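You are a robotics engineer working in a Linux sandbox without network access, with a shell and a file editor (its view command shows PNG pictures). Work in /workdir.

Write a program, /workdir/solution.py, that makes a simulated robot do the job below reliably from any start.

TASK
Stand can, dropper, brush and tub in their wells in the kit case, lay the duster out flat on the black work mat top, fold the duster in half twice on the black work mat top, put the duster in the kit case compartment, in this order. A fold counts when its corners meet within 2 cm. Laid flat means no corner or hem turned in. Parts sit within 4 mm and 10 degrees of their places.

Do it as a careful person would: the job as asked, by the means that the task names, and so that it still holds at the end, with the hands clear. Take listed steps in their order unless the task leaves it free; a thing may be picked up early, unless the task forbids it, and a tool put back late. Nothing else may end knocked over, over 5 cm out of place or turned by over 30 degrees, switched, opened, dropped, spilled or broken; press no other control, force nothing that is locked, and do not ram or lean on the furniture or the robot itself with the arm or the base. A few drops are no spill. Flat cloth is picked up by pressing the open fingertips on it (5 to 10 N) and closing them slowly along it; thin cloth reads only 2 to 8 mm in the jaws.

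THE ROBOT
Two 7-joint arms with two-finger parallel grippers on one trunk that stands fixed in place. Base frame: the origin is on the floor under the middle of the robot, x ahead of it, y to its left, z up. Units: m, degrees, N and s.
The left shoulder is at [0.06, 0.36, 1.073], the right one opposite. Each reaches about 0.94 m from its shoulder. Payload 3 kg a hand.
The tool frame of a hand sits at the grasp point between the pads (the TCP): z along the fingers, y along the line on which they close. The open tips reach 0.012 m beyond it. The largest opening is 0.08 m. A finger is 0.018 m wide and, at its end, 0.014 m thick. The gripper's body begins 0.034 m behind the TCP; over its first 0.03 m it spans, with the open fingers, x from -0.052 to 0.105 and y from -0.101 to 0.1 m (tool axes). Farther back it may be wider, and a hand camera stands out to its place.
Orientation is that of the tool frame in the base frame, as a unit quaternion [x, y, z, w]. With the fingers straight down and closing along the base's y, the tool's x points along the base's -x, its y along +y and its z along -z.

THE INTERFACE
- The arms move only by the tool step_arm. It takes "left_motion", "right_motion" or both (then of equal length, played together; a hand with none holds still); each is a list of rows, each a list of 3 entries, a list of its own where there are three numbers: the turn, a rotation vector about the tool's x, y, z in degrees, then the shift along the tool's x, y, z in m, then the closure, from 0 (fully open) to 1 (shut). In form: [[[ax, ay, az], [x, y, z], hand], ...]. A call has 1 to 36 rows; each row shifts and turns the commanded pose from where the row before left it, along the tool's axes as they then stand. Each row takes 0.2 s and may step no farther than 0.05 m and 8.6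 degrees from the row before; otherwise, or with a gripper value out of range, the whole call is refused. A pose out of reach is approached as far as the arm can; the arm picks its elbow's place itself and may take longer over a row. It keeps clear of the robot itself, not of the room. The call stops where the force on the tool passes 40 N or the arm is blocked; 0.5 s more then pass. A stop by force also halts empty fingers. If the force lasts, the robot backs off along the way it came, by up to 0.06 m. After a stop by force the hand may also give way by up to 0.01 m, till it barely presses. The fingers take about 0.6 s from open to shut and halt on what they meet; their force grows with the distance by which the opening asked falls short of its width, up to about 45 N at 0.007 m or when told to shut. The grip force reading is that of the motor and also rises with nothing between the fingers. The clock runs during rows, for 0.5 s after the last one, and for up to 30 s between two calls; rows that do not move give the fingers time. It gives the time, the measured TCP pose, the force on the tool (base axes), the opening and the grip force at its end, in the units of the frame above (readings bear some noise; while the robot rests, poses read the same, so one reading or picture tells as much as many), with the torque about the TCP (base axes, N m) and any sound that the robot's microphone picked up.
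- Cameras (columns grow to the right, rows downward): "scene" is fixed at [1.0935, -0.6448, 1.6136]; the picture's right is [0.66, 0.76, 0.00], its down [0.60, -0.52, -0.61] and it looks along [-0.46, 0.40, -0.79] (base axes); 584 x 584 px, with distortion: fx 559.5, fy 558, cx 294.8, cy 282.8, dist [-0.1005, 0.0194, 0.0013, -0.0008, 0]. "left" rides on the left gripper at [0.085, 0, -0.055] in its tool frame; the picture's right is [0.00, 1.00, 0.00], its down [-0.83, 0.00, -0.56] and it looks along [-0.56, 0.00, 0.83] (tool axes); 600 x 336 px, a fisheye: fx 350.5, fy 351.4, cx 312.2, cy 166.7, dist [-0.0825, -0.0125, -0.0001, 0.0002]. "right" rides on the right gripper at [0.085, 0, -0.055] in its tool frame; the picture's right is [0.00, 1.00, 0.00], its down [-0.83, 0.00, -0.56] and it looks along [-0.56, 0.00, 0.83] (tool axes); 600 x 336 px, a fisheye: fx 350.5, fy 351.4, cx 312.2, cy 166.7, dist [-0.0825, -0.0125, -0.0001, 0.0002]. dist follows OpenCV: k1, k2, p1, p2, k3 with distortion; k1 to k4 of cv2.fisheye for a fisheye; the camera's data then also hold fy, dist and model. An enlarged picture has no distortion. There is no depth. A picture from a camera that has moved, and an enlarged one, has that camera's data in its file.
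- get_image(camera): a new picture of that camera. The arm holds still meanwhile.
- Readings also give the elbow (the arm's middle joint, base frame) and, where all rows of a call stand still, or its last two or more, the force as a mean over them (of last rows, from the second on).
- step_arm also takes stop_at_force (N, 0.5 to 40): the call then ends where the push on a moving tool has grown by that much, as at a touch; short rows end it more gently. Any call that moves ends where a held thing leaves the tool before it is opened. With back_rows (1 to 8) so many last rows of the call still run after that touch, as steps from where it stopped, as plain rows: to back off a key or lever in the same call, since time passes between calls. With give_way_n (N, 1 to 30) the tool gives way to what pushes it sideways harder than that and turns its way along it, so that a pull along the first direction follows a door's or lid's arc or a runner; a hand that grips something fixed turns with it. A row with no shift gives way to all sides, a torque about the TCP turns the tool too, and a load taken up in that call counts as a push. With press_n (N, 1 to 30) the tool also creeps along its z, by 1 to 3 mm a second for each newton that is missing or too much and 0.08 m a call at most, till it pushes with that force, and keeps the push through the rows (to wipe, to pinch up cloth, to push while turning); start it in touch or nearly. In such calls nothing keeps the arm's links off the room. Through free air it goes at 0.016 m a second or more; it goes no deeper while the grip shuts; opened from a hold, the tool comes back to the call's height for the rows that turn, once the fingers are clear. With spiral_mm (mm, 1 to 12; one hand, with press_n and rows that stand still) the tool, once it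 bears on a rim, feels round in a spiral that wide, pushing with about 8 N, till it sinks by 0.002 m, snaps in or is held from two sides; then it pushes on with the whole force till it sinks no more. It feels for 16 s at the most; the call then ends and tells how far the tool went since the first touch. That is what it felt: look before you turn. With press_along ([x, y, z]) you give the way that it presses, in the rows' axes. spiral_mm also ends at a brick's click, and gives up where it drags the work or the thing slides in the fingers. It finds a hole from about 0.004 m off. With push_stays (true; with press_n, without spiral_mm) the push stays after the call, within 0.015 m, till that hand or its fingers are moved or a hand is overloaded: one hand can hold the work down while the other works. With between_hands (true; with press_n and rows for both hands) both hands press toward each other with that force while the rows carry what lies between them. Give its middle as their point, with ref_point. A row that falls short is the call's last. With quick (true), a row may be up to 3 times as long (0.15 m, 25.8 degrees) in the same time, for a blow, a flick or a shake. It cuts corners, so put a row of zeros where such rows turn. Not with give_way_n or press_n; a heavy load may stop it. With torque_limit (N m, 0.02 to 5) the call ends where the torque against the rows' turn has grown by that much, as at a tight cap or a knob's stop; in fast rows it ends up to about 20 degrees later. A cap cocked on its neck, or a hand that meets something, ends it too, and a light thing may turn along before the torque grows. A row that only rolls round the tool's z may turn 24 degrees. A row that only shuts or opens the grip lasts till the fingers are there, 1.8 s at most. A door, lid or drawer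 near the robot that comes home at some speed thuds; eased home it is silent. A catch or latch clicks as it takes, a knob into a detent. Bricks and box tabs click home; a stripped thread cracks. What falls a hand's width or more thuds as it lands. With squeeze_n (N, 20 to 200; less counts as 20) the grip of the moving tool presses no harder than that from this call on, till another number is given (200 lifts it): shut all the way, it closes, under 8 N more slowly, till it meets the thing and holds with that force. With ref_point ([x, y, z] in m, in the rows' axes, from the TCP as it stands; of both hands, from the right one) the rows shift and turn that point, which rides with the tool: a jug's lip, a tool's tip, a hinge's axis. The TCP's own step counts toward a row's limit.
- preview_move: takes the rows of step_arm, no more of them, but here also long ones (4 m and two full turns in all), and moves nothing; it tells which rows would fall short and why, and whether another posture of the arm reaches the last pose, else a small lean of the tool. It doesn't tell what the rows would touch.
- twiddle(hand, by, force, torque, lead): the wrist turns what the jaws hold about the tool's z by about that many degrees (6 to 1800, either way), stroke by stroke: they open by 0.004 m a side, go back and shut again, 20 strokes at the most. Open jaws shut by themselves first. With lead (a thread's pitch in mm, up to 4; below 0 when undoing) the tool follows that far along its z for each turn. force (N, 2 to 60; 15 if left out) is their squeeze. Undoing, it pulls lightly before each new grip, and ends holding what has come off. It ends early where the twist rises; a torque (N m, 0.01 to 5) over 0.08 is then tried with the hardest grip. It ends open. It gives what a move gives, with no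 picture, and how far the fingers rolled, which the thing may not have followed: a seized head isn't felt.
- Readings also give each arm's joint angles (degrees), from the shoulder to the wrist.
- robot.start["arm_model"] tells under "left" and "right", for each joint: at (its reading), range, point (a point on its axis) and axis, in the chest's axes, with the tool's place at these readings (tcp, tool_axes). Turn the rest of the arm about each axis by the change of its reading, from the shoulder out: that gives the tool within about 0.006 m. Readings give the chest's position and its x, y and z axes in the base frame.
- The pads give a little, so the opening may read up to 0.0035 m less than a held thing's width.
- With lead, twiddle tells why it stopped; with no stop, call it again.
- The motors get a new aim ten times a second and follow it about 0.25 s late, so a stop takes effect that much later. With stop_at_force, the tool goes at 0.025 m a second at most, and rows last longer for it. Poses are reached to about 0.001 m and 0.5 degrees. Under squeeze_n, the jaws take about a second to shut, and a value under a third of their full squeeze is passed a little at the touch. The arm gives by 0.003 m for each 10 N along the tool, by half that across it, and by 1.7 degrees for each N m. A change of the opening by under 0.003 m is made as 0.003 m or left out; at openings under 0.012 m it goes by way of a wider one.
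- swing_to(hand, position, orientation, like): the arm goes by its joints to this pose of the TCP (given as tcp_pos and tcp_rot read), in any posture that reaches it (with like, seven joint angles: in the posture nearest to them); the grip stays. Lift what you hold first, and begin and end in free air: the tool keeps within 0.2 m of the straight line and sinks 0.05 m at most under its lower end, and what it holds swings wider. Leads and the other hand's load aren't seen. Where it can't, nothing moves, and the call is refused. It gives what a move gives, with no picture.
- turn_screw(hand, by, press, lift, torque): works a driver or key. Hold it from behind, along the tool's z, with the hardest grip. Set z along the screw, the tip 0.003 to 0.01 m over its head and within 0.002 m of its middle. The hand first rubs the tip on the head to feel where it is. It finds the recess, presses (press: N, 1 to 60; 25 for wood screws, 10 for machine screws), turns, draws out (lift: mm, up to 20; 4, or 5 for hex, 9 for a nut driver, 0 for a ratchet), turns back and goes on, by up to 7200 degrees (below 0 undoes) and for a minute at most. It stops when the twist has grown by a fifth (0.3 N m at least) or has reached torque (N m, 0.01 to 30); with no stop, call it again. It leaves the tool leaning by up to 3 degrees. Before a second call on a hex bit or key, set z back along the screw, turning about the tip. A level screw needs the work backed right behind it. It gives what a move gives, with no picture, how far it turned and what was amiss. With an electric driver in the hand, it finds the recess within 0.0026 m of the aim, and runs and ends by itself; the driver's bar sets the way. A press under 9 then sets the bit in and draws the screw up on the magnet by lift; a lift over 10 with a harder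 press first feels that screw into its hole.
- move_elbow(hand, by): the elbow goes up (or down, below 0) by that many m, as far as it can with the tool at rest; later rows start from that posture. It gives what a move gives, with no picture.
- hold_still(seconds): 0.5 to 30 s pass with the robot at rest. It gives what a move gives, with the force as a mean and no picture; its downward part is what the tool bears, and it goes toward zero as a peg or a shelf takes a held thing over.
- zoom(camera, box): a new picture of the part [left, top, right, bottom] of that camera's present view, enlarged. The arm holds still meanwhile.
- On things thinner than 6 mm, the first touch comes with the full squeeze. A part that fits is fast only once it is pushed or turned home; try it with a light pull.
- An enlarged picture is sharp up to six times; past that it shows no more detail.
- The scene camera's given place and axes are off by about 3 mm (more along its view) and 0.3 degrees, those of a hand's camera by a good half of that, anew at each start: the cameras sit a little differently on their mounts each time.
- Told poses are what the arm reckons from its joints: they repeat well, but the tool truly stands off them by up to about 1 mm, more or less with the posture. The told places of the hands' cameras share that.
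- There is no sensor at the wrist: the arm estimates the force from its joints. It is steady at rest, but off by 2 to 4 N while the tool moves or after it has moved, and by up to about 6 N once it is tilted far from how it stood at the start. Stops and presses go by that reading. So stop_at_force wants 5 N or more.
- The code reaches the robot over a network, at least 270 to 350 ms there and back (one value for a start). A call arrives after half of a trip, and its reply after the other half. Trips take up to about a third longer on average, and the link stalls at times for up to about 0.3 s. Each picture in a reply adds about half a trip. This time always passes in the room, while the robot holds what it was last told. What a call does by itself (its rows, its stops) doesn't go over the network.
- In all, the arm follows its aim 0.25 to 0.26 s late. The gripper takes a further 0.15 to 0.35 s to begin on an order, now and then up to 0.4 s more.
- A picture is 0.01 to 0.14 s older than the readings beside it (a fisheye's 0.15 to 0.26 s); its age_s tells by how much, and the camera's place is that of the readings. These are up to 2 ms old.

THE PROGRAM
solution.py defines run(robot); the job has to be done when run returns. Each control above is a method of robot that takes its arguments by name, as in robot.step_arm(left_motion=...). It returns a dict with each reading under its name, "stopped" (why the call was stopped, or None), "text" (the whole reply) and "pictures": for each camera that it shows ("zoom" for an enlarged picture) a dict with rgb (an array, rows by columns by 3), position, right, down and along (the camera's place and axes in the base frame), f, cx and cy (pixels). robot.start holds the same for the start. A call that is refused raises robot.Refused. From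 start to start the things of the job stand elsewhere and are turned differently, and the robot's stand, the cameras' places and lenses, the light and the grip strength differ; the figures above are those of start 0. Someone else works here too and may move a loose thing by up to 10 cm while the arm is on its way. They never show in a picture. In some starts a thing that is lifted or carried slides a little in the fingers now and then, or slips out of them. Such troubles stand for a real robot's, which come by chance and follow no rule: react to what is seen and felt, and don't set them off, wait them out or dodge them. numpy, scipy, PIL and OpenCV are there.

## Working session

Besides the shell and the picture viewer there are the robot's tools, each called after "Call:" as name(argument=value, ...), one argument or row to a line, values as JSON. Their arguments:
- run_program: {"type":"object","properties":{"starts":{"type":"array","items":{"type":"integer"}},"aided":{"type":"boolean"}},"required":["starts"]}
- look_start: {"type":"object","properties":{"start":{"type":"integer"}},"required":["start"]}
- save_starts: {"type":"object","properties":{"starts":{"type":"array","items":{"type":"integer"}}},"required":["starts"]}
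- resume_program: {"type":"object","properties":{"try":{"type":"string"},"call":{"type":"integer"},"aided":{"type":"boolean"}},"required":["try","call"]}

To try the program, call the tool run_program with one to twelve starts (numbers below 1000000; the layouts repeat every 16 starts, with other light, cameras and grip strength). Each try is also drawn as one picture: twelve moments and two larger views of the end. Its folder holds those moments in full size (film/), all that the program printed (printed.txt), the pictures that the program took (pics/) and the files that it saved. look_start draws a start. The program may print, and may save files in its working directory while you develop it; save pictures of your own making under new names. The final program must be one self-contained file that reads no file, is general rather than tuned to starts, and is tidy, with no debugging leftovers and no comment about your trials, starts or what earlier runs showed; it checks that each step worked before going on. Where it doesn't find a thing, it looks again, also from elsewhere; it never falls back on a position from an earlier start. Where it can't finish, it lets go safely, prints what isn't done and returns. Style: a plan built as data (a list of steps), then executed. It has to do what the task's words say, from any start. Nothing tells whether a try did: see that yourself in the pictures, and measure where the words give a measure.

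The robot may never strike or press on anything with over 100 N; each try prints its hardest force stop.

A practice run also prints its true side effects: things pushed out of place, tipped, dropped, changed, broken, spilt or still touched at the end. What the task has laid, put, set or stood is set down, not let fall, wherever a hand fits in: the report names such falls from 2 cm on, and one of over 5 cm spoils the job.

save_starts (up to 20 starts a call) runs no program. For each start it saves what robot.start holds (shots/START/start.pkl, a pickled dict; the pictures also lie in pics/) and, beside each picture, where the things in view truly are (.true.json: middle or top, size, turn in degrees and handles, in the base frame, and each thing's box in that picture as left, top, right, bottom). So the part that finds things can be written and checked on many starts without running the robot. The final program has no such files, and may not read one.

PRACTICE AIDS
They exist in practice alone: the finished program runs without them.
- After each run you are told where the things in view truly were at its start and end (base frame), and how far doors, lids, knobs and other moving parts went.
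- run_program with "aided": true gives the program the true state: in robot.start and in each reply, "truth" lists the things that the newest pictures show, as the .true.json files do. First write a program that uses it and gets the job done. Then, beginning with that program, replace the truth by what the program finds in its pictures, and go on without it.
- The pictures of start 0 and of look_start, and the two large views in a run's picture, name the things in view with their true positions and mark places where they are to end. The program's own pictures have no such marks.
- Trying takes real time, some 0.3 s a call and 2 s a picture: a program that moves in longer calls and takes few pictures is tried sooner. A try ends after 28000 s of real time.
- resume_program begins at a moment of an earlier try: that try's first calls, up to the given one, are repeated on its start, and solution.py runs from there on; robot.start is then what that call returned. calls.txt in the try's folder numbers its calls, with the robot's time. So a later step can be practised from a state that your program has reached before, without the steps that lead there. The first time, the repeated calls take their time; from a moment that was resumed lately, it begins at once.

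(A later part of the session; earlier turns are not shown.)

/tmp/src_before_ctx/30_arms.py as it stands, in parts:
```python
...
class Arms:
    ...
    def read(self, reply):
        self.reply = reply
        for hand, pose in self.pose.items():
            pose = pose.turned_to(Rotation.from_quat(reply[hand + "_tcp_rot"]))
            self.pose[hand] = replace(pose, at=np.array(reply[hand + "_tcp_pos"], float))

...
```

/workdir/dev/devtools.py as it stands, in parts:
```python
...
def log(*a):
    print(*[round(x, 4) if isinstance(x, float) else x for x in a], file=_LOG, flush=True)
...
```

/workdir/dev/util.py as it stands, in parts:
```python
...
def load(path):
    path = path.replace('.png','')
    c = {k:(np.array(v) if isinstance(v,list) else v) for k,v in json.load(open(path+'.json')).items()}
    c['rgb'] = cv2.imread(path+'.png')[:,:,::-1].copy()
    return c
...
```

```bash
cd /workdir; grep -n "fold the duster again" -A16 runs/086_start223/log.txt | cut -c1-330 | head -40; grep -n "fold the duster again" -A12 runs/086_start208/log.txt | cut -c1-330 | head -30
```

```text
231:===== fold the duster again call 136
232-#137 t=298.3 real=451 l27,r27   | l [0.6306,-0.1192,0.7815] F[1.0,1.1,2.2] w0.0597 g0.1 J[49,52,-11,94,-8,12,32] | r [0.7315,-0.15,0.7809] F[0.4,-0.6,-2.0] w0.0603 g0.1 J[0,55,21,81,-16,54,-136]
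233-#138 t=300.5 real=453 l4,r4,stop_at_force=7   | l [0.633,-0.1201,0.7608] F[0.8,-0.5,1.6] w0.0597 g0.1 J[54,56,-15,92,6,12,22] | r [0.732,-0.15,0.76] F[-2.5,0.6,-0.5] w0.0603 g0.2 J[1,58,20,79,-17,52,-136]
234-#139 t=315.8 real=490 l18,r18,press_n=7,press_along=[0.27222696021912546, 0.0003436505094346758, 0.9622330092208342]   | l [0.6351,-0.1212,0.7584] F[1.5,-1.5,7.7] w0.0033 g33.5 J[54,56,-15,91,6,11,22] | r [0.7334,-0.15,0.7579] F[-2.0,-1.0,6.8] w0.0042 g8.2 J[1,58,20,79,-17,52,-136]
235-#140 t=319.2 real=500 r8   | r [0.7335,-0.1503,0.7582] F[0.2,-1.1,2.7] w0.0033 g44.2 J[1,58,20,79,-17,52,-136]
236-#141 t=320.5 real=504 l2,r2   | l [0.6348,-0.1206,0.7935] F[2.7,-0.7,0.4] w0.0033 g34.3 J[55,52,-16,94,6,14,22] | r [0.7354,-0.1507,0.7931] F[-2.9,3.3,-1.9] w0.0033 g44.1 J[0,62,24,65,-12,71,-141]
237-#142 get_image camera=left
238-#143 get_image camera=right
239:REC {"stage": "fold the duster again", "tag": "lift", "C": [[0.775, -0.057, 0.743], [0.711, -0.25, 0.743], [0.721, -0.245, 0.744], [0.782, -0.062, 0.743]], "left": [0.6348, -0.1206, 0.7935], "right": [0.7354, -0.1507, 0.7931], "w": [0.0033, 0.0033], "n": 143}
240-#144 t=323.7 real=516 l5,r5   | l [0.635,-0.1215,0.8979] F[3.8,0.3,-0.6] w0.0033 g33.6 J[57,40,-18,97,4,21,22] | r [0.736,-0.1515,0.8978] F[-3.9,2.9,-2.2] w0.0033 g43.7 J[-2,53,26,66,-10,79,-140]
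241-#145 t=325.6 real=524 l5,r5   | l [0.7118,-0.0515,0.8948] F[3.9,-1.3,0.5] w0.0033 g33.7 J[58,46,-28,91,-8,25,18] | r [0.8069,-0.0969,0.8943] F[-2.7,3.7,-1.6] w0.0033 g44.0 J[-2,63,31,54,-1,66,-138]
242-#146 t=329.4 real=536 l15,r15   | l [0.6214,-0.2098,0.7646] F[4.5,-0.8,3.5] w0.0033 g33.9 J[67,69,-27,68,-7,33,35] | r [0.7151,-0.2581,0.7657] F[-3.2,3.9,1.3] w0.0033 g44.2 J[-24,54,32,95,1,42,-154]
243-#147 get_image camera=left
244-#148 get_image camera=right
245-#149 t=333.8 real=548 l11,r11   | l [0.6031,-0.2402,0.8639] F[0.7,-0.3,0.8] w0.0405 g0.1 J[71,60,-29,69,-6,41,33] | r [0.6979,-0.2881,0.8645] F[0.2,2.0,-2.4] w0.0402 g0.0 J[-31,41,36,102,6,49,-155]
246-#150 t=340.0 real=553 l26,r26   | l [0.5199,0.2505,1.0401] F[1.1,1.5,1.2] w0.0405 g0.1 J[53,-14,-38,135,-10,56,-69] | r [0.5391,-0.1432,1.1286] F[-0.7,2.2,0.0] w0.0402 g0.0 J[-10,-7,33,117,4,69,22]
247-#151 zoom camera=right,box=[178, 17, 448, 287]
248-   JUDGE 4 4 0.251 108 {'name': 'duster', 'centre': [0.688, -0.204, 0.75], 'corners': [[0.714, -0.294, 0.762], [0.784, -0.183, 0.743], [0.665, -0.114, 0.751], [0.602, -0.226, 0.763]], 'top_z': 0.767, 'own_corners': [[0.784, -0.183, 0.743], [0.769, -0.189, 0.743], [0.756, -0.161, 0.743], [0.772, -0.164, 0.743]], 'lies_open': 
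249:REC {"stage": "fold the duster again", "tag": "done", "aim": 4, "got": 4, "C": [[0.772, -0.164, 0.743], [0.756, -0.161, 0.743], [0.769, -0.189, 0.743], [0.784, -0.183, 0.743]], "Q": [[0.66699, -0.11331, 0.745], [0.6053, -0.22797, 0.745], [0.72158, -0.2986, 0.745], [0.77984, -0.18282, 0.745]], "n": 151}
250-===== put the duster in the compartment call 151
251-#152 t=343.8 real=556 r11   | r [0.6627,-0.2487,0.7814] F[0.3,-0.3,-1.8] w0.0372 g0.0 J[-8,38,18,113,-17,29,52]
252-#153 t=345.5 real=559 r4,stop_at_force=7   | r [0.6632,-0.2505,0.7588] F[-0.8,0.6,-1.2] w0.0372 g0.0 J[-7,41,16,112,-18,27,52]
253-#154 t=349.5 real=570 r13,press_n=7,press_along=[-0.0022622716244787774, -0.0532792946189087, 0.9985770871054516]   | r [0.6732,-0.2357,0.7573] F[-0.4,-2.2,6.4] w0.0084 g42.7 J[-5,43,16,109,-18,28,53]
254-#155 t=357.6 real=594 r36   | r [0.6695,-0.5496,0.766] F[-0.1,1.9,0.0] w0.0078 g40.6 J[-39,46,23,104,-24,36,-4]
255-#156 t=358.6 real=598 r1   | r [0.6711,-0.5584,0.7655] F[-0.1,2.4,-1.4] w0.0078 g40.9 J[-38,46,21,103,-25,37,-2]
256-#157 t=361.7 real=603 r11   | r [0.6703,-0.5805,0.8649] F[-0.4,0.6,-2.1] w0.03 g0.1 J[-42,35,24,104,-20,45,-8]
257-#158 t=364.6 real=606 l10,r10   | l [0.5202,0.2497,1.0404] F[1.9,1.7,0.1] w0.0405 g0.1 J[52,-14,-38,135,-10,56,-69] | r [0.4805,-0.5167,1.1276] F[-0.5,-0.4,-2.7] w0.039 g0.2 J[-51,-22,27,131,10,69,-29]
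258-#159 zoom camera=right,box=[177, 17, 448, 287]
259-   JUDGE 5 5 0.259 108 {'name': 'duster', 'centre': [0.669, -0.517, 0.75], 'corners': [[0.726, -0.592, 0.745], [0.747, -0.461, 0.745], [0.605, -0.45, 0.745], [0.604, -0.579, 0.761]], 'top_z': 0.768, 'own_corners': [[0.747, -0.461, 0.745], [0.738, -0.461, 0.745], [0.713, -0.444, 0.75], [0.722, -0.444, 0.748]], 'lies_open': 0.
260-REC {"stage": "put the duster in the compartment", "tag": "done", "aim": 5, "got": 5, "C": [[0.722, -0.444, 0.748], [0.713, -0.444, 0.75], [0.738, -0.461, 0.745], [0.747, -0.461, 0.745]], "Q": [[0.60288, -0.45039, 0.745], [0.60397, -0.57789, 0.745], [0.73052, -0.58849, 0.745], [0.74399, -0.46137, 0.745]], "n": 159}
261-#160 t=367.3 real=610 r6   | r [0.7115,-0.5158,0.9671] F[-1.9,0.3,-1.4] w0.0798 g0.1 J[-43,24,30,110,-14,36,-5]
262-#161 zoom camera=right,box=[156, 0, 466, 310]
263-    fills_well can True
264-    fills_well dropper True
265-    fills_well brush True
232:===== fold the duster again call 137
233-#138 t=294.8 real=440 l27,r27   | l [0.6341,-0.1672,0.7826] F[-0.4,1.1,-1.6] w0.0598 g0.0 J[48,56,-6,83,-17,20,42] | r [0.7347,-0.1948,0.7816] F[-0.2,-0.3,0.6] w0.0604 g0.1 J[-12,57,33,83,-30,55,-134]
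234-#139 t=296.5 real=442 l4,r4,stop_at_force=7   | l [0.633,-0.1671,0.7616] F[0.4,0.9,-0.7] w0.0598 g0.1 J[48,59,-6,81,-17,19,42] | r [0.7339,-0.1978,0.7592] F[-0.9,0.1,0.9] w0.0604 g0.0 J[-12,60,32,82,-30,54,-134]
235-#140 t=303.8 real=460 l18,r18,press_n=7,press_along=[0.274281086067699, -0.0032505263303471634, 0.961644071319581]   | l [0.6347,-0.1688,0.7583] F[0.7,-1.2,6.5] w0.0036 g27.1 J[48,60,-6,81,-17,18,42] | r [0.7357,-0.1976,0.7573] F[-0.4,-0.2,6.1] w0.0042 g27.0 J[-12,60,32,81,-30,54,-134]
236-#141 t=305.1 real=465 l2,r2   | l [0.6346,-0.1688,0.7921] F[2.0,0.0,-2.5] w0.0036 g26.9 J[47,56,-6,83,-17,20,41] | r [0.7367,-0.1993,0.7936] F[-1.6,1.5,0.4] w0.0042 g26.6 J[-11,63,35,69,-23,72,-140]
237-#142 get_image camera=left
238-#143 get_image camera=right
239:REC {"stage": "fold the duster again", "tag": "lift", "C": [[0.783, -0.116, 0.743], [0.723, -0.295, 0.743], [0.726, -0.294, 0.745], [0.788, -0.116, 0.744]], "left": [0.6346, -0.1688, 0.7921], "right": [0.7367, -0.1993, 0.7936], "w": [0.0036, 0.0042], "n": 143}
240-#144 t=308.2 real=476 l5,r5   | l [0.6357,-0.1682,0.8972] F[2.3,-0.5,-2.0] w0.0036 g26.9 J[47,44,-4,87,-16,28,38] | r [0.7391,-0.1974,0.8982] F[-3.4,0.6,0.2] w0.0042 g26.8 J[-12,54,37,69,-20,80,-140]
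241-#145 t=310.0 real=481 l4,r4   | l [0.6944,-0.0925,0.8947] F[3.8,-0.8,-1.8] w0.0036 g26.7 J[49,46,-14,85,-28,32,34] | r [0.792,-0.1385,0.8942] F[-4.2,2.0,0.8] w0.0042 g27.2 J[-14,61,43,66,-11,63,-136]
242-#146 t=313.9 real=493 l15,r15   | l [0.6089,-0.2529,0.7648] F[5.1,-1.0,0.6] w0.0036 g26.8 J[59,74,-12,52,-25,44,44] | r [0.7058,-0.3017,0.7641] F[-3.0,3.4,1.9] w0.0042 g26.5 J[-36,58,41,96,-12,45,-150]
243-#147 get_image camera=left
244-#148 get_image camera=right
245-#149 t=318.1 real=504 l11,r11   | l [0.591,-0.2833,0.8634] F[-0.2,1.2,-1.4] w0.0398 g0.1 J[61,66,-11,51,-24,53,42] | r [0.6897,-0.3339,0.8644] F[0.5,0.1,0.2] w0.0398 g0.0 J[-45,46,47,103,-8,52,-151]
246-#150 t=324.1 real=508 l26,r26   | l [0.5218,0.25,1.0392] F[0.0,-0.4,-0.7] w0.0398 g0.1 J[28,-11,-14,135,-3,55,-75] | r [0.5386,-0.1923,1.1288] F[0.3,-0.7,0.8] w0.0398 g0.2 J[-34,-15,50,120,12,70,10]
247-#151 zoom camera=right,box=[177, 17, 446, 287]
248-   JUDGE 4 4 0.26 115 {'name': 'duster', 'centre': [0.683, -0.246, 0.746], 'corners': [[0.713, -0.333, 0.752], [0.775, -0.22, 0.743], [0.647, -0.158, 0.743], [0.594, -0.271, 0.755]], 'top_z': 0.765, 'own_corners': [[0.775, -0.22, 0.743], [0.765, -0.224, 0.743], [0.764, -0.216, 0.745], [0.769, -0.215, 0.745]], 'lies_open': 0.
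249:REC {"stage": "fold the duster again", "tag": "done", "aim": 4, "got": 4, "C": [[0.769, -0.215, 0.745], [0.764, -0.216, 0.745], [0.765, -0.224, 0.743], [0.775, -0.22, 0.743]], "Q": [[0.64704, -0.1563, 0.745], [0.5953, -0.26997, 0.745], [0.71163, -0.33575, 0.745], [0.77183, -0.21865, 0.745]], "n": 151}
250-===== put the duster in the compartment call 151
251-#152 t=327.8 real=512 r11   | r [0.6536,-0.2899,0.7815] F[-0.9,1.3,2.7] w0.0356 g0.0 J[-25,41,30,115,-32,32,56]
252-#153 t=329.6 real=514 r4,stop_at_force=7   | r [0.6557,-0.2913,0.7583] F[-1.2,0.3,0.9] w0.0356 g0.0 J[-23,43,27,114,-34,29,57]
253-#154 t=333.6 real=523 r13,press_n=7,press_along=[0.0032295649080589586, -0.050457954702149, 0.9987209643928482]   | r [0.6646,-0.2766,0.7566] F[-0.4,-2.0,7.2] w0.0114 g27.1 J[-20,45,27,111,-34,30,58]
254-#155 t=341.8 real=544 r36   | r [0.6705,-0.591,0.7734] F[-0.1,-0.2,2.0] w0.011 g26.9 J[-53,51,35,99,-35,43,-2]
255-#156 t=343.1 real=548 r2   | r [0.6701,-0.6084,0.7652] F[0.4,-0.4,2.1] w0.011 g26.6 J[-51,52,32,98,-37,41,0]
256-#157 t=346.2 real=555 r11   | r [0.6696,-0.6311,0.8642] F[-1.2,-0.8,-0.6] w0.03 g0.1 J[-57,42,38,99,-32,50,-5]
257-#158 t=349.2 real=557 l10,r10   | l [0.5196,0.2505,1.04] F[-0.1,-0.2,-1.4] w0.0398 g0.0 J[28,-11,-14,136,-3,55,-74] | r [0.4796,-0.5657,1.1279] F[-0.2,1.3,1.8] w0.04 g0.1 J[-77,-24,45,127,18,71,-40]
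258-#159 swing_to hand=right,position=[0.4796, -0.5657, 1.1279],orientation=[0.0, 0.9999950000374997, -0.000999995000034771, 0.002999985000104313],like=[0, 0, 0, 120, 0, 60, 0.0]
259-#160 zoom camera=right,box=[178, 17, 448, 287]
260-   JUDGE 5 5 0.257 116 {'name': 'duster', 'centre': [0.671, -0.566, 0.749], 'corners': [[0.609, -0.633, 0.75], [0.738, -0.629, 0.749], [0.734, -0.5, 0.745], [0.599, -0.5, 0.748]], 'top_z': 0.769, 'own_corners': [[0.736, -0.505, 0.747], [0.734, -0.5, 0.745], [0.73, -0.497, 0.747], [0.729, -0.501, 0.749]], 'lies_open': 0.27}
261-REC {"stage": "put the duster in the compartment", "tag": "done", "aim": 5, "got": 5, "C": [[0.729, -0.501, 0.749], [0.73, -0.497, 0.747], [0.734, -0.5, 0.745], [0.736, -0.505, 0.747]], "Q": [[0.60084, -0.4987, 0.745], [0.61024, -0.63131, 0.745], [0.74454, -0.62481, 0.745], [0.73245, -0.49681, 0.745]], "n": 160}
```

```bash
cd /workdir; cat > dev/t_f8.py <<'E'
"""fold 2: offsets before, at lift and at the end, in the hands' frame"""
import sys,json,numpy as np,glob,re
f=lambda X:' '.join(f"{v:3.0f}" for v in X)
for run in sys.argv[1:]:
  for d in sorted(glob.glob(f'/workdir/runs/{run}')):
    try: L=open(d+'/log.txt').read().splitlines()
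    except: continue
    R=[json.loads(l[4:]) for l in L if l.startswith('REC')]
    s=[r for r in R if r.get('aim')==3 and r['got']==3 and r['C']]; l=[r for r in R if r['tag']=='lift' and 'again' in r['stage']]; e=[r for r in R if r.get('aim')==4 and r['C']]
    if not (s and e): continue
    def frame(Q): 
        return Q
    C=np.array(s[0]['C']); t=C[[0,3]].mean(0)-C[[1,2]].mean(0); t[2]=0; t/=np.linalg.norm(t); a=np.array([t[1],-t[0],0])
    b=f"strip a {f((C-C.mean(0))@a*1e3)} t {f([(C[0]-C[3])@t*1e3, (C[2]-C[1])@t*1e3])}"
    m=''
    if l:
        D=np.array(l[0]['C']); r=np.array(l[0]['right']); m=f"lift a {f((D-D.mean(0))@a*1e3)} t {f(abs((D-r)@t*1e3)-90)}"
    E=np.array(e[0]['C']); ang=np.radians(-10); t2=np.array([t[0]*np.cos(ang)-t[1]*np.sin(ang), t[0]*np.sin(ang)+t[1]*np.cos(ang),0]); a2=np.array([t2[1],-t2[0],0])
    md=max(np.linalg.norm(p-q) for p in E for q in E)*1e3
    i=next(k for k,x in enumerate(L) if '===== fold the duster again' in x); P=[x for x in L[i:i+12] if x.startswith('#')]
    T=[float(x) for x in re.findall(r' t=([\d.]+)',' '.join(P[:3]))]
    W=[''.join(re.findall(r'w0\.0\d+ g\d+',x)).replace('w0.00',' ').replace(' g','g') for x in P[2:6] if 'get_image' not in x and '0.79' not in x and '0.89' not in x]
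    print(d.split('/')[-1].replace('_start','_').ljust(7), f"{md:3.0f}", b, '|', m, '| end a', f((E-E.mean(0))@a2*1e3), 't', f((E-E.mean(0))@t2*1e3), f"| {T[2]-T[1]:.1f}s" if len(T)>2 else '', *W[:3], 'B' if 'bulge' in open(d+'/printed.txt').read() else '')
E
python3 dev/t_f8.py '06[0-9]_*' '07[0-9]_*' '08[0-9]_*'
```

```text
Traceback (most recent call last):
  File "/workdir/dev/t_f8.py", line 20, in <module>
    i=next(k for k,x in enumerate(L) if '===== fold the duster again' in x); P=[x for x in L[i:i+12] if x.startswith('#')]
StopIteration
```

```bash
cd /workdir; sed -i "s/    i=next(k for k,x in enumerate(L) if '===== fold the duster again' in x); P=/    i=next((k for k,x in enumerate(L) if '===== fold the duster again' in x),0); P=/" dev/t_f8.py; python3 dev/t_f8.py '06[0-9]_*' '07[0-9]_*' '08[0-9]_*'
```

```text
061_14   17 strip a   3   2  -2  -3 t   4  -2 |  | end a   7   5  -7  -5 t   0  -8   2   6    w0.0583g0w0.0592g0 
062_14   29 strip a   3   2  -2  -3 t   4  -2 |  | end a   7   9  -5 -11 t  -1 -11   2  10    w0.0583g0w0.0592g0 
068_1    15 strip a  -3  -2   2   3 t  -2   1 | lift a  -3  -2   2   3 t  -0  -2  -4   2 | end a  -1  -8   2   7 t   4   2  -8   2 | 9.7s  49g39  34g39 49g38  38g24 46g35 
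068_10   24 strip a  -4  -0   0   4 t  -2   0 | lift a -14   8   9  -3 t   7  -4  -5   5 | end a -12   2   2   8 t   9  -2 -10   3 | 10.4s  36g21 87g2  42g22  36g21 42g23 
068_12   12 strip a  -2  -1   1   2 t  -0   3 | lift a  -3  -0   2   1 t   3   1  -1   2 | end a   0  -5   1   4 t   5   1  -7   0 | 16.5s  39g22 45g31  39g22 45g31  36g31 48g19 
068_14   24 strip a  -3  -1   1   3 t  -3   2 | lift a  -5  -3   8  -0 t  -4  17   0  -3 | end a  -3  -7   7   3 t  -2  11  -9  -0 | 4.9s  32g36 88g40  83g35  77g34 
068_2    12 strip a  -3  -1   1   3 t  -2   3 | lift a  -5   1   3   1 t  -1  -4  -7  -0 | end a  -1  -6   1   6 t   4   1  -6   2 | 9.8s  39g21 81g2  67g5  63g6 
068_3    11 strip a  -4  -1   1   4 t  -2   2 | lift a  -5   0   3   1 t   3   1  -1   4 | end a  -2  -5   2   5 t   3   1  -7   3 | 7.1s  38g21 48g27  38g21 48g27  38g27 51g17 
068_4    34 strip a  -3  -1   1   3 t  -1   2 | lift a -21  15  17 -10 t   7 -12 -15   4 | end a -18   9   9  -0 t  11  -4 -10   3 | 9.5s w0.0106g22 43g24  36g24  36g24 41g24 
068_5    32 strip a  -5  -1   1   5 t  -1   1 | lift a -11   1   5   4 t  13   2  -1   7 | end a -13   0   5   8 t  15  -5 -12   2 | 7.6s  37g23 41g24  37g23 41g25  36g25 41g19 
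068_6    33 strip a  -3  -2   2   3 t  -3  -1 | lift a  -7  -0   3   4 t  10   2   3   6 | end a -14  -1   6   8 t  15  -6 -12   2 | 7.0s  36g31 39g38  36g31 39g37  33g43 36g44 
068_7    25 strip a  -3  -2   2   3 t  -4   3 | lift a  -9  -1   6   4 t  12   9   0   5 | end a  -6 -11   7   9 t   9   4 -12  -2 | 14.9s  38g22 6g2  36g22  38g22 36g23 
068_8    16 strip a  -3  -1   1   3 t  -1   1 | lift a  -6   1   4   2 t   6   2   1   6 | end a  -6  -2   4   4 t   6  -0  -7   2 | 5.9s  35g43 37g43  35g42 37g43  37g26 37g44 
068_9    23 strip a  -4  -2   2   4 t  -2   3 | lift a  -4  -2   4   2 t   1   0  -2   4 | end a   2 -12  -0  11 t   2   1  -6   3 | 9.8s  38g9 5g21  34g24  34g24 5g21 
070_1    13 strip a  -3  -1   1   3 t  -1  -0 | lift a  -4  -0   3   1 t   5   3   3   5 | end a  -4  -2  -1   6 t   5   0  -7   2  w0.0402g0w0.0391g0  w0.0592g0w0.0592g0 
070_11   18 strip a  -2  -2   2   2 t  -6   6 | lift a  -2  -1   3   0 t   1   8   3   6 | end a  -1  -9   3   8 t   4   4 -10   1 | 10.0s  35g22 41g23 B
070_14   12 strip a  -3  -1   1   3 t  -2   1 | lift a  -4  -1   3   2 t   4   0  -0   7 | end a  -0  -7   2   5 t   3   2  -7   3 | 16.3s  38g29 45g39 
070_15   14 strip a  -3  -1   1   3 t  -0  -0 | lift a  -6   1   3   2 t   6   2   2   6 | end a  -4  -5   4   6 t   5   0  -5   0  w0.0399g0w0.0395g0  w0.0599g0w0.0605g0 
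070_4    14 strip a  -4  -1   1   4 t  -0   3 | lift a  -5   0   3   2 t   6   3   1   6 | end a  -2  -6   1   7 t   6   1  -6  -1 | 7.5s  38g20 41g24 
070_5    12 strip a  -5  -1   1   5 t  -1   1 | lift a  -5  -1   2   5 t   7   3   3   7 | end a  -4  -6   3   6 t   3   1  -7   2 | 9.9s  37g20 51g6  41g22 
070_6    12 strip a  -3  -1   1   3 t  -1   1 | lift a  -1  -2   1   3 t   2   5   3   8 | end a  -2  -4   2   4 t   2  -1  -7   5 | 7.0s  33g39 39g43 
070_7    26 strip a  -3  -1   1   3 t  -2   2 | lift a  -8   2   4   2 t  15   3   2   9 | end a  -9  -0   4   6 t  13  -6  -9   2 | 9.1s  38g22 4g23 
070_8    11 strip a  -3  -1   1   3 t  -2   2 | lift a  -2  -3   1   4 t   5   3   2   6 | end a  -0  -6   2   4 t   2   0  -6   4 | 6.3s  35g44 43g43 
080_100  14 strip a  -2  -1   1   2 t   1   2 | lift a   0  -3  -0   3 t   1   0  -0   1 | end a   2  -9   1   5 t   4   1  -7   3 | 4.7s  32g40 44g39 
080_101  13 strip a  -3  -0   0   3 t  -1   0 | lift a  -3  -1   1   4 t   5  -2   0   3 | end a  -2  -7   2   6 t   4   1  -7   2 | 6.8s  34g25 4g30 
080_103  51 strip a  10  -2   2 -10 t -16  15 | lift a   9   6   3 -18 t   4  -1 -16  22 | end a   7   4   8 -19 t   5   4 -26  17 | 17.7s  38g19 38g29 
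080_106  54 strip a  12   7  -7 -12 t -11  13 | lift a   8  13  -1 -20 t   1   1  -8  15 | end a  13  11   5 -30 t   1   2 -22  19 | 10.1s  81g25 26g25  41g6  35g16 
080_107  48 strip a  12  -1   1 -12 t -14  13 | lift a   1  15  12 -28 t   3  10  -3  14 | end a  -8  17  16 -25 t   5   5 -17   7 | 4.9s  88g21 32g15  66g6  38g20 
080_108  34 strip a  11  -2   2 -11 t -15  15 | lift a  14   2  -2 -14 t  -4   8  -5  15 | end a  13   4  -1 -17 t  -5   6 -12  11 | 10.4s  85g10 9g40  32g39 29g18 
080_111  59 strip a  11  -2   2 -11 t -16  16 | lift a   5   9   9 -22 t   4  -3 -19  21 | end a   3  15   1 -19 t  10   4 -34  21 | 6.9s  31g33 4g26 B
080_99   21 strip a   7  -1   1  -7 t -11  12 | lift a  11   4   0 -15 t   5  10  -3  19 | end a   6   1   1  -7 t   4   5 -14   5 | 11.3s  68g25 25g42  79g10  58g4 B
086_208  12 strip a  -3  -1   1   3 t   0   2 | lift a  -2  -2   1   3 t   4   5   3   5 | end a  -1  -5  -0   7 t   4   0  -6   2 | 7.3s  36g27 42g27 
086_211  28 strip a  -2  -1   1   2 t  -3   3 | lift a  -4  -0   1   3 t  -2   6   1   1 | end a  -9  -6   6   9 t  11   1 -13   1 | 13.0s  66g4 35g43  62g1  38g14 
086_212  26 strip a   9  -1   1  -9 t   4  -0 | lift a   7  -1   3 -10 t   3  -1  -3  -7 | end a   9  -3   1  -8 t   3   1  -2  -2 | 9.8s  31g24 78g3  51g6  39g33 B
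086_215  14 strip a  -4  -1   1   4 t  -3   1 | lift a  -3  -1   2   2 t   2   1  -1   4 | end a   1  -6  -2   7 t   3   0  -7   4 | 11.8s  86g8 45g34  67g17  38g34 
086_216  19 strip a  -3  -1   1   3 t  -2   3 | lift a  -4   0   3   1 t   1  -1  -3   4 | end a  -1  -9   4   6 t   4   3 -11   4 | 11.2s  36g30 72g5  43g37 
086_217  14 strip a  -2  -1   1   2 t  -4   2 | lift a  -4   1   3  -0 t   3  -1  -2   7 | end a   1  -8   2   6 t   2   1  -8   5 | 13.1s  34g42 71g5  44g42 
086_218  14 strip a  -4  -1   1   4 t  -3   2 | lift a  -2  -2   1   3 t   5   4   2   7 | end a  -2  -8   3   7 t   3   1  -7   2 | 7.0s  35g36 46g32 
086_219  18 strip a  -4  -1   1   4 t  -0   1 | lift a  -5  -1   2   4 t   5   2   1   5 | end a  -0  -8  -1   9 t   4   0  -7   2 | 7.9s  35g29 41g29 
086_223  36 strip a  -2  -3   3   2 t  -4   4 | lift a  -6  -2   6   2 t  12  12   4   9 | end a  -4 -19   6  16 t  10   4 -13  -1 | 15.3s  33g33 42g8  33g44 
```

```bash
cd /workdir; grep -n "fold the duster once" -A48 runs/086_start209/log.txt | grep -v "REC\|JUDGE" | cut -c1-300 | head -48; cat runs/086_start209/printed.txt
```

```text
285:===== fold the duster once call 157
286-#158 t=325.2 real=448 l18,r18   | l [0.7471,-0.0048,0.7779] F[0.8,0.3,-0.5] w0.04 g0.1 J[17,68,19,58,-19,57,-54] | r [0.7496,-0.2329,0.7787] F[0.0,0.1,-1.0] w0.04 g0.1 J[7,50,4,88,-5,43,-78]
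287-#159 t=327.0 real=450 l4,r4,stop_at_force=7   | l [0.7478,-0.0061,0.7591] F[0.8,1.0,-0.1] w0.04 g0.0 J[17,70,19,55,-20,56,-54] | r [0.7509,-0.2313,0.7577] F[-0.1,-0.6,-1.1] w0.04 g0.2 J[7,53,4,86,-5,41,-78]
288-#160 t=332.4 real=461 l14,r14,press_n=7,press_along=[0.016970646251304723, 0.00014484596639232004, 0.9998559777215212]   | l [0.7485,-0.0079,0.7562] F[0.8,0.4,6.3] w0.0023 g30.7 J[17,71,19,55,-20,56,-54] | r [0.7521,-0.2309,0.7561] F[1.8,-2.1,6.8] w0.002 g39.4 J[7,53,4,86,-5,41,-78]
289-#161 t=333.6 real=464 l2,r2   | l [0.7476,-0.0071,0.7909] F[0.7,-0.4,-1.1] w0.0023 g29.6 J[16,66,20,58,-19,57,-54] | r [0.7504,-0.2313,0.7899] F[-0.5,-1.9,-1.6] w0.002 g38.9 J[6,49,5,88,-5,43,-78]
290-#162 get_image camera=left
291-#163 get_image camera=right
293-#164 t=336.4 real=473 l5,r5   | l [0.7483,-0.0081,0.8997] F[0.2,-0.1,-1.5] w0.0023 g29.6 J[16,56,21,60,-17,66,-54] | r [0.7529,-0.2313,0.8997] F[-0.5,-1.2,-2.3] w0.002 g39.5 J[6,38,6,89,-4,53,-78]
294-#165 t=338.8 real=479 l7,r7   | l [0.8551,-0.0566,0.894] F[0.3,1.3,0.3] w0.0023 g29.1 J[18,69,15,56,-32,11,-63] | r [0.7841,-0.2684,0.8979] F[0.4,-0.4,-0.7] w0.002 g39.0 J[10,38,-2,93,-7,38,-57]
295-#166 t=342.5 real=489 l14,r14   | l [0.73,-0.0111,0.7609] F[0.7,-0.1,0.1] w0.0023 g29.7 J[14,61,19,77,-28,33,-66] | r [0.6529,-0.2203,0.7612] F[0.2,-0.3,1.6] w0.0023 g39.1 J[20,38,-7,119,-13,13,-43]
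296-#167 t=345.7 real=495 l11,r11   | l [0.7145,-0.0057,0.8611] F[1.4,0.3,-0.7] w0.0296 g0.0 J[10,47,23,87,-26,38,-66] | r [0.6372,-0.2152,0.8606] F[0.1,-1.7,-1.1] w0.0302 g0.0 J[22,23,-7,125,-12,22,-44]
297-#168 t=349.8 real=498 l14,r14   | l [0.5202,0.2495,1.0404] F[0.3,-0.4,-0.1] w0.0386 g0.1 J[-13,-12,26,136,6,55,-81] | r [0.5913,-0.1447,1.129] F[0.6,-0.6,-0.4] w0.0394 g0.0 J[26,2,-4,107,0,70,22]
298-#169 zoom camera=right,box=[177, 16, 447, 286]
301-===== fold the duster again call 169
302-#170 t=358.4 real=505 l27,r27   | l [0.678,-0.1165,0.8123] F[-0.6,0.2,2.2] w0.0603 g0.0 J[28,54,12,83,-38,24,46] | r [0.781,-0.1506,0.7805] F[0.7,-0.6,-0.2] w0.0583 g0.0 J[-18,91,78,56,-78,83,-123]
303-    extra {'left hand out of reach, approached as far as the arm can': 'row 27 (row 27: the arm would meet the other arm; short by 0.03 m and 0.0 degrees)'}
304-TROUBLE the left arm fell short
305-===== recover fold the duster again call 170
306-#171 hold_still seconds=0.5
307-#172 t=366.9 real=512 l29,r29   | l [0.5201,0.2499,1.0398] F[0.8,-0.7,0.5] w0.0391 g0.1 J[-15,-12,28,136,7,55,-82] | r [0.5498,-0.1381,1.1319] F[-0.8,-0.6,0.4] w0.0403 g0.1 J[-63,37,104,112,-36,81,50]
308-#173 swing_to hand=right,position=[0.5498, -0.1381, 1.1319],orientation=[-0.0039999520008639836, 0.9999880002159958, 0.0019999760004295606, -0.00199997600042956],like=[0, 0, 0, 120, 0, 60, 0.45836379150820084]
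309-#174 zoom camera=right,box=[175, 17, 445, 287]
312-===== fold the duster again call 174
313-#175 t=377.7 real=520 l27,r27   | l [0.6853,-0.1178,0.7851] F[2.3,1.2,0.2] w0.0606 g0.0 J[28,58,12,79,-39,23,46] | r [0.7816,-0.1516,0.7807] F[-0.5,-1.8,-0.4] w0.0583 g0.0 J[-8,73,43,58,-41,69,-130]
314-#176 t=380.2 real=525 l4,r4,stop_at_force=7   | l [0.685,-0.1179,0.7611] F[0.4,0.8,1.4] w0.0565 g0.0 J[29,61,10,77,-40,22,46] | r [0.782,-0.151,0.7596] F[0.0,-1.9,-0.3] w0.0583 g0.1 J[-7,75,42,56,-41,68,-131]
315-#177 t=385.0 real=536 l18,r18,press_n=7,press_along=[0.2699744342665277, -0.001962127275658224, 0.9628654915921654]   | l [0.6869,-0.1198,0.7584] F[1.2,1.8,7.6] w0.0035 g27.9 J[29,62,10,76,-40,22,46] | r [0.7833,-0.1509,0.7577] F[0.1,-0.5,4.9] w0.0035 g38.9 J[-7,75,42,56,-41,67,-131]
316-#178 t=386.2 real=541 l2,r2   | l [0.6863,-0.1186,0.7933] F[1.5,-0.3,1.0] w0.0035 g28.3 J[28,57,11,80,-39,24,45] | r [0.7849,-0.1521,0.7879] F[0.0,-0.2,-3.1] w0.0035 g38.6 J[3,85,43,26,-34,89,-141]
317-    extra {'right hand out of reach, approached as far as the arm can': 'row 2 (row 2: the arm is stretched; short by 0.006 m and 2.0 degrees)'}
318-#179 get_image camera=left
319-#180 get_image camera=right
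321-#181 t=389.0 real=552 l5,r5   | l [0.687,-0.1204,0.8974] F[-0.4,0.1,0.7] w0.0035 g28.1 J[25,46,16,84,-35,31,41] | r [0.7834,-0.1519,0.8751] F[0.5,-1.9,-0.6] w0.0035 g38.8 J[4,78,41,25,-30,97,-140]
322-    extra {'right hand out of reach, approached as far as the arm can': 'row 5 (row 5: the arm is stretched; short by 0.022 m and 0.0 degrees)'}
323-TROUBLE the right arm fell short
324-===== recover fold the duster again call 181
325-#182 hold_still seconds=0.5
326-#183 t=392.8 real=567 l6,r6   | l [0.5481,-0.1096,1.0302] F[0.4,0.8,1.2] w0.0035 g28.3 J[24,17,22,111,-30,34,46] | r [0.645,-0.1426,1.0305] F[-1.8,-1.3,-1.5] w0.0035 g39.5 J[-23,33,50,90,-13,81,-131]
327-#184 t=397.4 real=582 l15,r15   | l [0.7804,-0.1096,0.7951] F[-0.2,1.0,2.3] w0.0035 g28.2 J[37,71,-10,58,-60,13,73] | r [0.8628,-0.1413,0.8062] F[-0.8,-2.0,0.3] w0.0035 g38.8 J[7,85,30,24,-28,66,-142]
328-    extra {'right hand out of reach, approached as far as the arm can': 'row 15 (row 15: the arm is stretched; short by 0.017 m and 1.0 degrees)'}
329-===== recover fold the duster again call 184
330-#185 hold_still seconds=0.5
331-#186 t=403.9 real=597 l11,r11   | l [0.7802,-0.1094,0.8953] F[-0.4,0.4,2.1] w0.0302 g0.1 J[36,58,-6,68,-58,16,66] | r [0.8635,-0.1408,0.9061] F[-1.1,-0.9,-0.2] w0.0299 g0.0 J[3,71,32,37,-28,68,-139]
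332-#187 t=410.1 real=602 l27,r27   | l [0.5192,0.2497,1.0385] F[1.4,-1.6,-0.4] w0.0391 g0.1 J[-8,-12,21,136,5,55,-80] | r [0.5487,-0.1394,1.1308] F[-1.0,-1.8,-1.2] w0.0389 g0.0 J[0,-5,23,115,2,70,23]
333-#188 zoom camera=right,box=[177, 19, 447, 289]
336-===== open the duster out on the mat call 188
337-#189 t=412.5 real=605 l4,r4   | l [0.5195,0.2498,1.0403] F[-0.1,-0.3,0.2] w0.0391 g0.1 J[-8,-11,20,135,5,56,-80] | r [0.6417,-0.1337,1.1316] F[-1.4,-1.7,-2.0] w0.0389 g0.1 J[1,12,23,94,-5,74,24]
338-#190 zoom camera=right,box=[176, 17, 446, 287]
339-#191 t=417.5 real=610 l18,r18 STOP row 18 (left hand): the force on the tool passed its limit at 76 N (the readings are from after the stop); the commanded pose is now the measured one  | l [0.8023,-0.0689,0.8116] F[-2.2,5.2,-2.7] w0.0391 g0.2 J[2,80,46,58,42,28,-126] | r [0.7954,-0.1799,0.8058]
340-    extra {'stops so far': '1, the hardest at 76 N'}
stand the tub in its well: stopped in row 4 (right hand): the held thing left the tool
fold the duster again: the left arm fell short
fold the duster again: the right arm fell short
fold the duster again: the right arm fell short
open the duster out on the mat: e tool passed its limit at 76 N (the readings are from after the stop)
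open the duster out on the mat: e tool passed its limit at 40 N (the readings are from after the stop)
open the duster out on the mat: e tool passed its limit at 40 N (the readings are from after the stop)
open the duster out on the mat: e tool passed its limit at 40 N (the readings are from after the stop)
open the duster out on the mat: e tool passed its limit at 40 N (the readings are from after the stop)
open the duster out on the mat: e tool passed its limit at 40 N (the readings are from after the stop)
open the duster out on the mat: e tool passed its limit at 40 N (the readings are from after the stop)
not done: open the duster out on the mat; lay the duster flat; fold the duster once; fold the duster again; put the duster in the compartment
f1 [3,2][6,4] w60.3/58.3 f1 [3,2][6,4] w3.5/3.5 f1 [32,39][42,-1]
```

```bash
cd /workdir; grep -n "fold the duster again" -A22 runs/070_start1/log.txt | grep -v "REC" | cut -c1-420 | tail -22; grep -h "find_mat" runs/070_start1/log.txt; ls runs/070_start1; python3 - <<'E'
import json
t=json.load(open('/workdir/start0/pics/000_scene.true.json')) if __import__('os').path.exists('/workdir/start0/pics/000_scene.true.json') else None
print(t if t else '')
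E
```

```text
262-   JUDGE 4 4 0.248 119 {'name': 'duster', 'centre': [0.725, -0.213, 0.748], 'corners': [[0.742, -0.301, 0.757], [0.818, -0.193, 0.744], [0.71, -0.123, 0.759], [0.636, -0.229, 0.761]], 'top_z': 0.763, 'own_corners': [[0.818, -0.193, 0.744], [0.807, -0.197, 0.743], [0.81, -0.19, 0.745], [0.811, -0.185, 0.745]], 'lies_open': 0.27}
264-===== put the duster in the compartment call 148
265-#149 t=323.2 real=626 r11   | r [0.6903,-0.2648,0.7809] F[1.7,-0.7,1.6] w0.0247 g0.2 J[-8,41,16,110,-8,26,45]
266-#150 t=324.9 real=628 r4,stop_at_force=7   | r [0.6913,-0.2639,0.7596] F[1.3,0.5,-0.2] w0.0247 g0.1 J[-7,43,15,109,-9,24,45]
267-#151 t=327.7 real=636 r10,press_n=7,press_along=[-0.0024350357258525954, -0.13889699678927417, 0.9903038396794867]   | r [0.6993,-0.2535,0.7567] F[0.5,-1.8,8.0] w0.002 g38.0 J[-6,45,14,106,-9,25,46]
268-TROUBLE the right hand has pinched 2.0 mm of cloth
269-===== recover put the duster in the compartment call 151
270-#152 hold_still seconds=0.5
271-#153 t=330.2 real=642 r2   | r [0.7031,-0.2468,0.7568] F[-0.8,-1.0,1.3] w0.002 g38.0 J[-5,45,14,105,-9,26,46]
272-#154 t=333.9 real=651 r14,press_n=4,press_along=[-0.0021610502704314315, -0.13705260756727777, 0.9905614128466435]   | r [0.6931,-0.2616,0.759] F[1.5,2.7,4.0] w0.037 g0.0 J[-6,44,14,108,-9,24,45]
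273-#155 t=335.3 real=654 r3   | r [0.6925,-0.2628,0.8567] F[1.3,0.7,0.2] w0.0374 g0.1 J[-9,32,17,112,-5,33,44]
274-#156 t=338.0 real=656 l9,r9   | l [0.5189,0.25,1.0402] F[-0.4,-0.8,-2.2] w0.0401 g0.0 J[4,-11,9,136,2,55,-78] | r [0.5363,-0.2103,1.1316] F[0.5,1.7,-0.6] w0.0406 g0.1 J[-8,-12,24,122,5,69,14]
275-#157 zoom camera=right,box=[176, 17, 446, 287]
276-   JUDGE 4 4 0.253 127 {'name': 'duster', 'centre': [0.737, -0.195, 0.747], 'corners': [[0.752, -0.287, 0.753], [0.828, -0.178, 0.745], [0.702, -0.111, 0.743], [0.647, -0.214, 0.758]], 'top_z': 0.763, 'own_corners': [[0.828, -0.178, 0.745], [0.819, -0.178, 0.743], [0.822, -0.171, 0.745], [0.823, -0.165, 0.745]], 'lies_open': 0.27}
278-===== put the duster in the compartment call 157
279-#158 t=341.6 real=660 r11   | r [0.7048,-0.2454,0.7812] F[0.0,0.6,0.8] w0.0305 g0.0 J[-6,43,15,106,-9,28,47]
280-#159 t=343.3 real=662 r4,stop_at_force=7   | r [0.7034,-0.2456,0.7587] F[1.6,0.6,1.9] w0.0305 g0.0 J[-5,45,14,105,-9,26,47]
281-#160 t=346.6 real=672 r12,press_n=7,press_along=[-0.0006884123590030211, -0.13763844542881032, 0.9904822988970396]   | r [0.7126,-0.2326,0.7567] F[-2.2,-2.1,6.3] w0.0022 g31.9 J[-4,47,14,102,-9,26,48]
282-#161 t=354.6 real=698 r36   | r [0.7292,-0.5491,0.778] F[0.3,1.9,1.8] w0.002 g31.6 J[-34,52,20,88,-14,46,-10]
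283-#162 t=356.0 real=702 r3   | r [0.7309,-0.5727,0.7655] F[1.9,0.1,1.2] w0.002 g31.1 J[-31,53,16,86,-18,43,-7]
284-#163 t=359.6 real=709 r11   | r [0.7301,-0.5736,0.8649] F[1.3,-0.5,-0.2] w0.022 g0.1 J[-34,43,19,89,-17,51,-8]
285-#164 t=363.1 real=711 l9,r9   | l [0.5196,0.2497,1.0397] F[-0.1,-0.7,-0.5] w0.0401 g0.0 J[4,-11,9,136,2,55,-78] | r [0.5406,-0.5195,1.1284] F[1.8,0.4,-0.1] w0.04 g0.1 J[-42,-10,22,121,4,69,-22]
    find_mat Frame(origin=array([ 0.774, -0.154]), yaw=0.0)
calls.txt
film
film.png
log.txt
pics
printed.txt
solution.py
```

```bash
cd /workdir; cat runs/0[5-8]*/printed.txt | grep -i "duster" | grep -v "^not done" | sed 's/[0-9.]* mm/N mm/' | cut -c1-110 | sort | uniq -c | sort -rn | head -30
```

```text
     27 fold the duster again: the left arm fell short
     17 put the duster in the compartment: the right hand has pinched N mm of cloth
     13 lay the duster flat: it does not look right
      9 open the duster out on the mat: the left hand has pinched N mm of cloth
      8 open the duster out on the mat: e tool passed its limit at 40 N (the readings are from after the stop)
      3 fold the duster again: the right arm fell short
      2 put the duster in the compartment: it does not look right
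      2 fold the duster again: the right hand has pinched N mm of cloth
      1 put the duster in the compartment: the right arm fell short
      1 put the duster in the compartment: e tool passed its limit at 45 N (the readings are from after the stop)
      1 open the duster out on the mat: the right hand has pinched N mm of cloth
      1 open the duster out on the mat: e tool passed its limit at 76 N (the readings are from after the stop)
      1 lift [-90,92,89,-92] [-14,-10,-13,-20] [3.8, 4.4] end [1,3,14,0] [5,11,3,0] 14 fold the duster again: the left
      1 fold the duster again: stopped in row 15 (left hand): the force on the tool passed its limit at 54 N (the read
```

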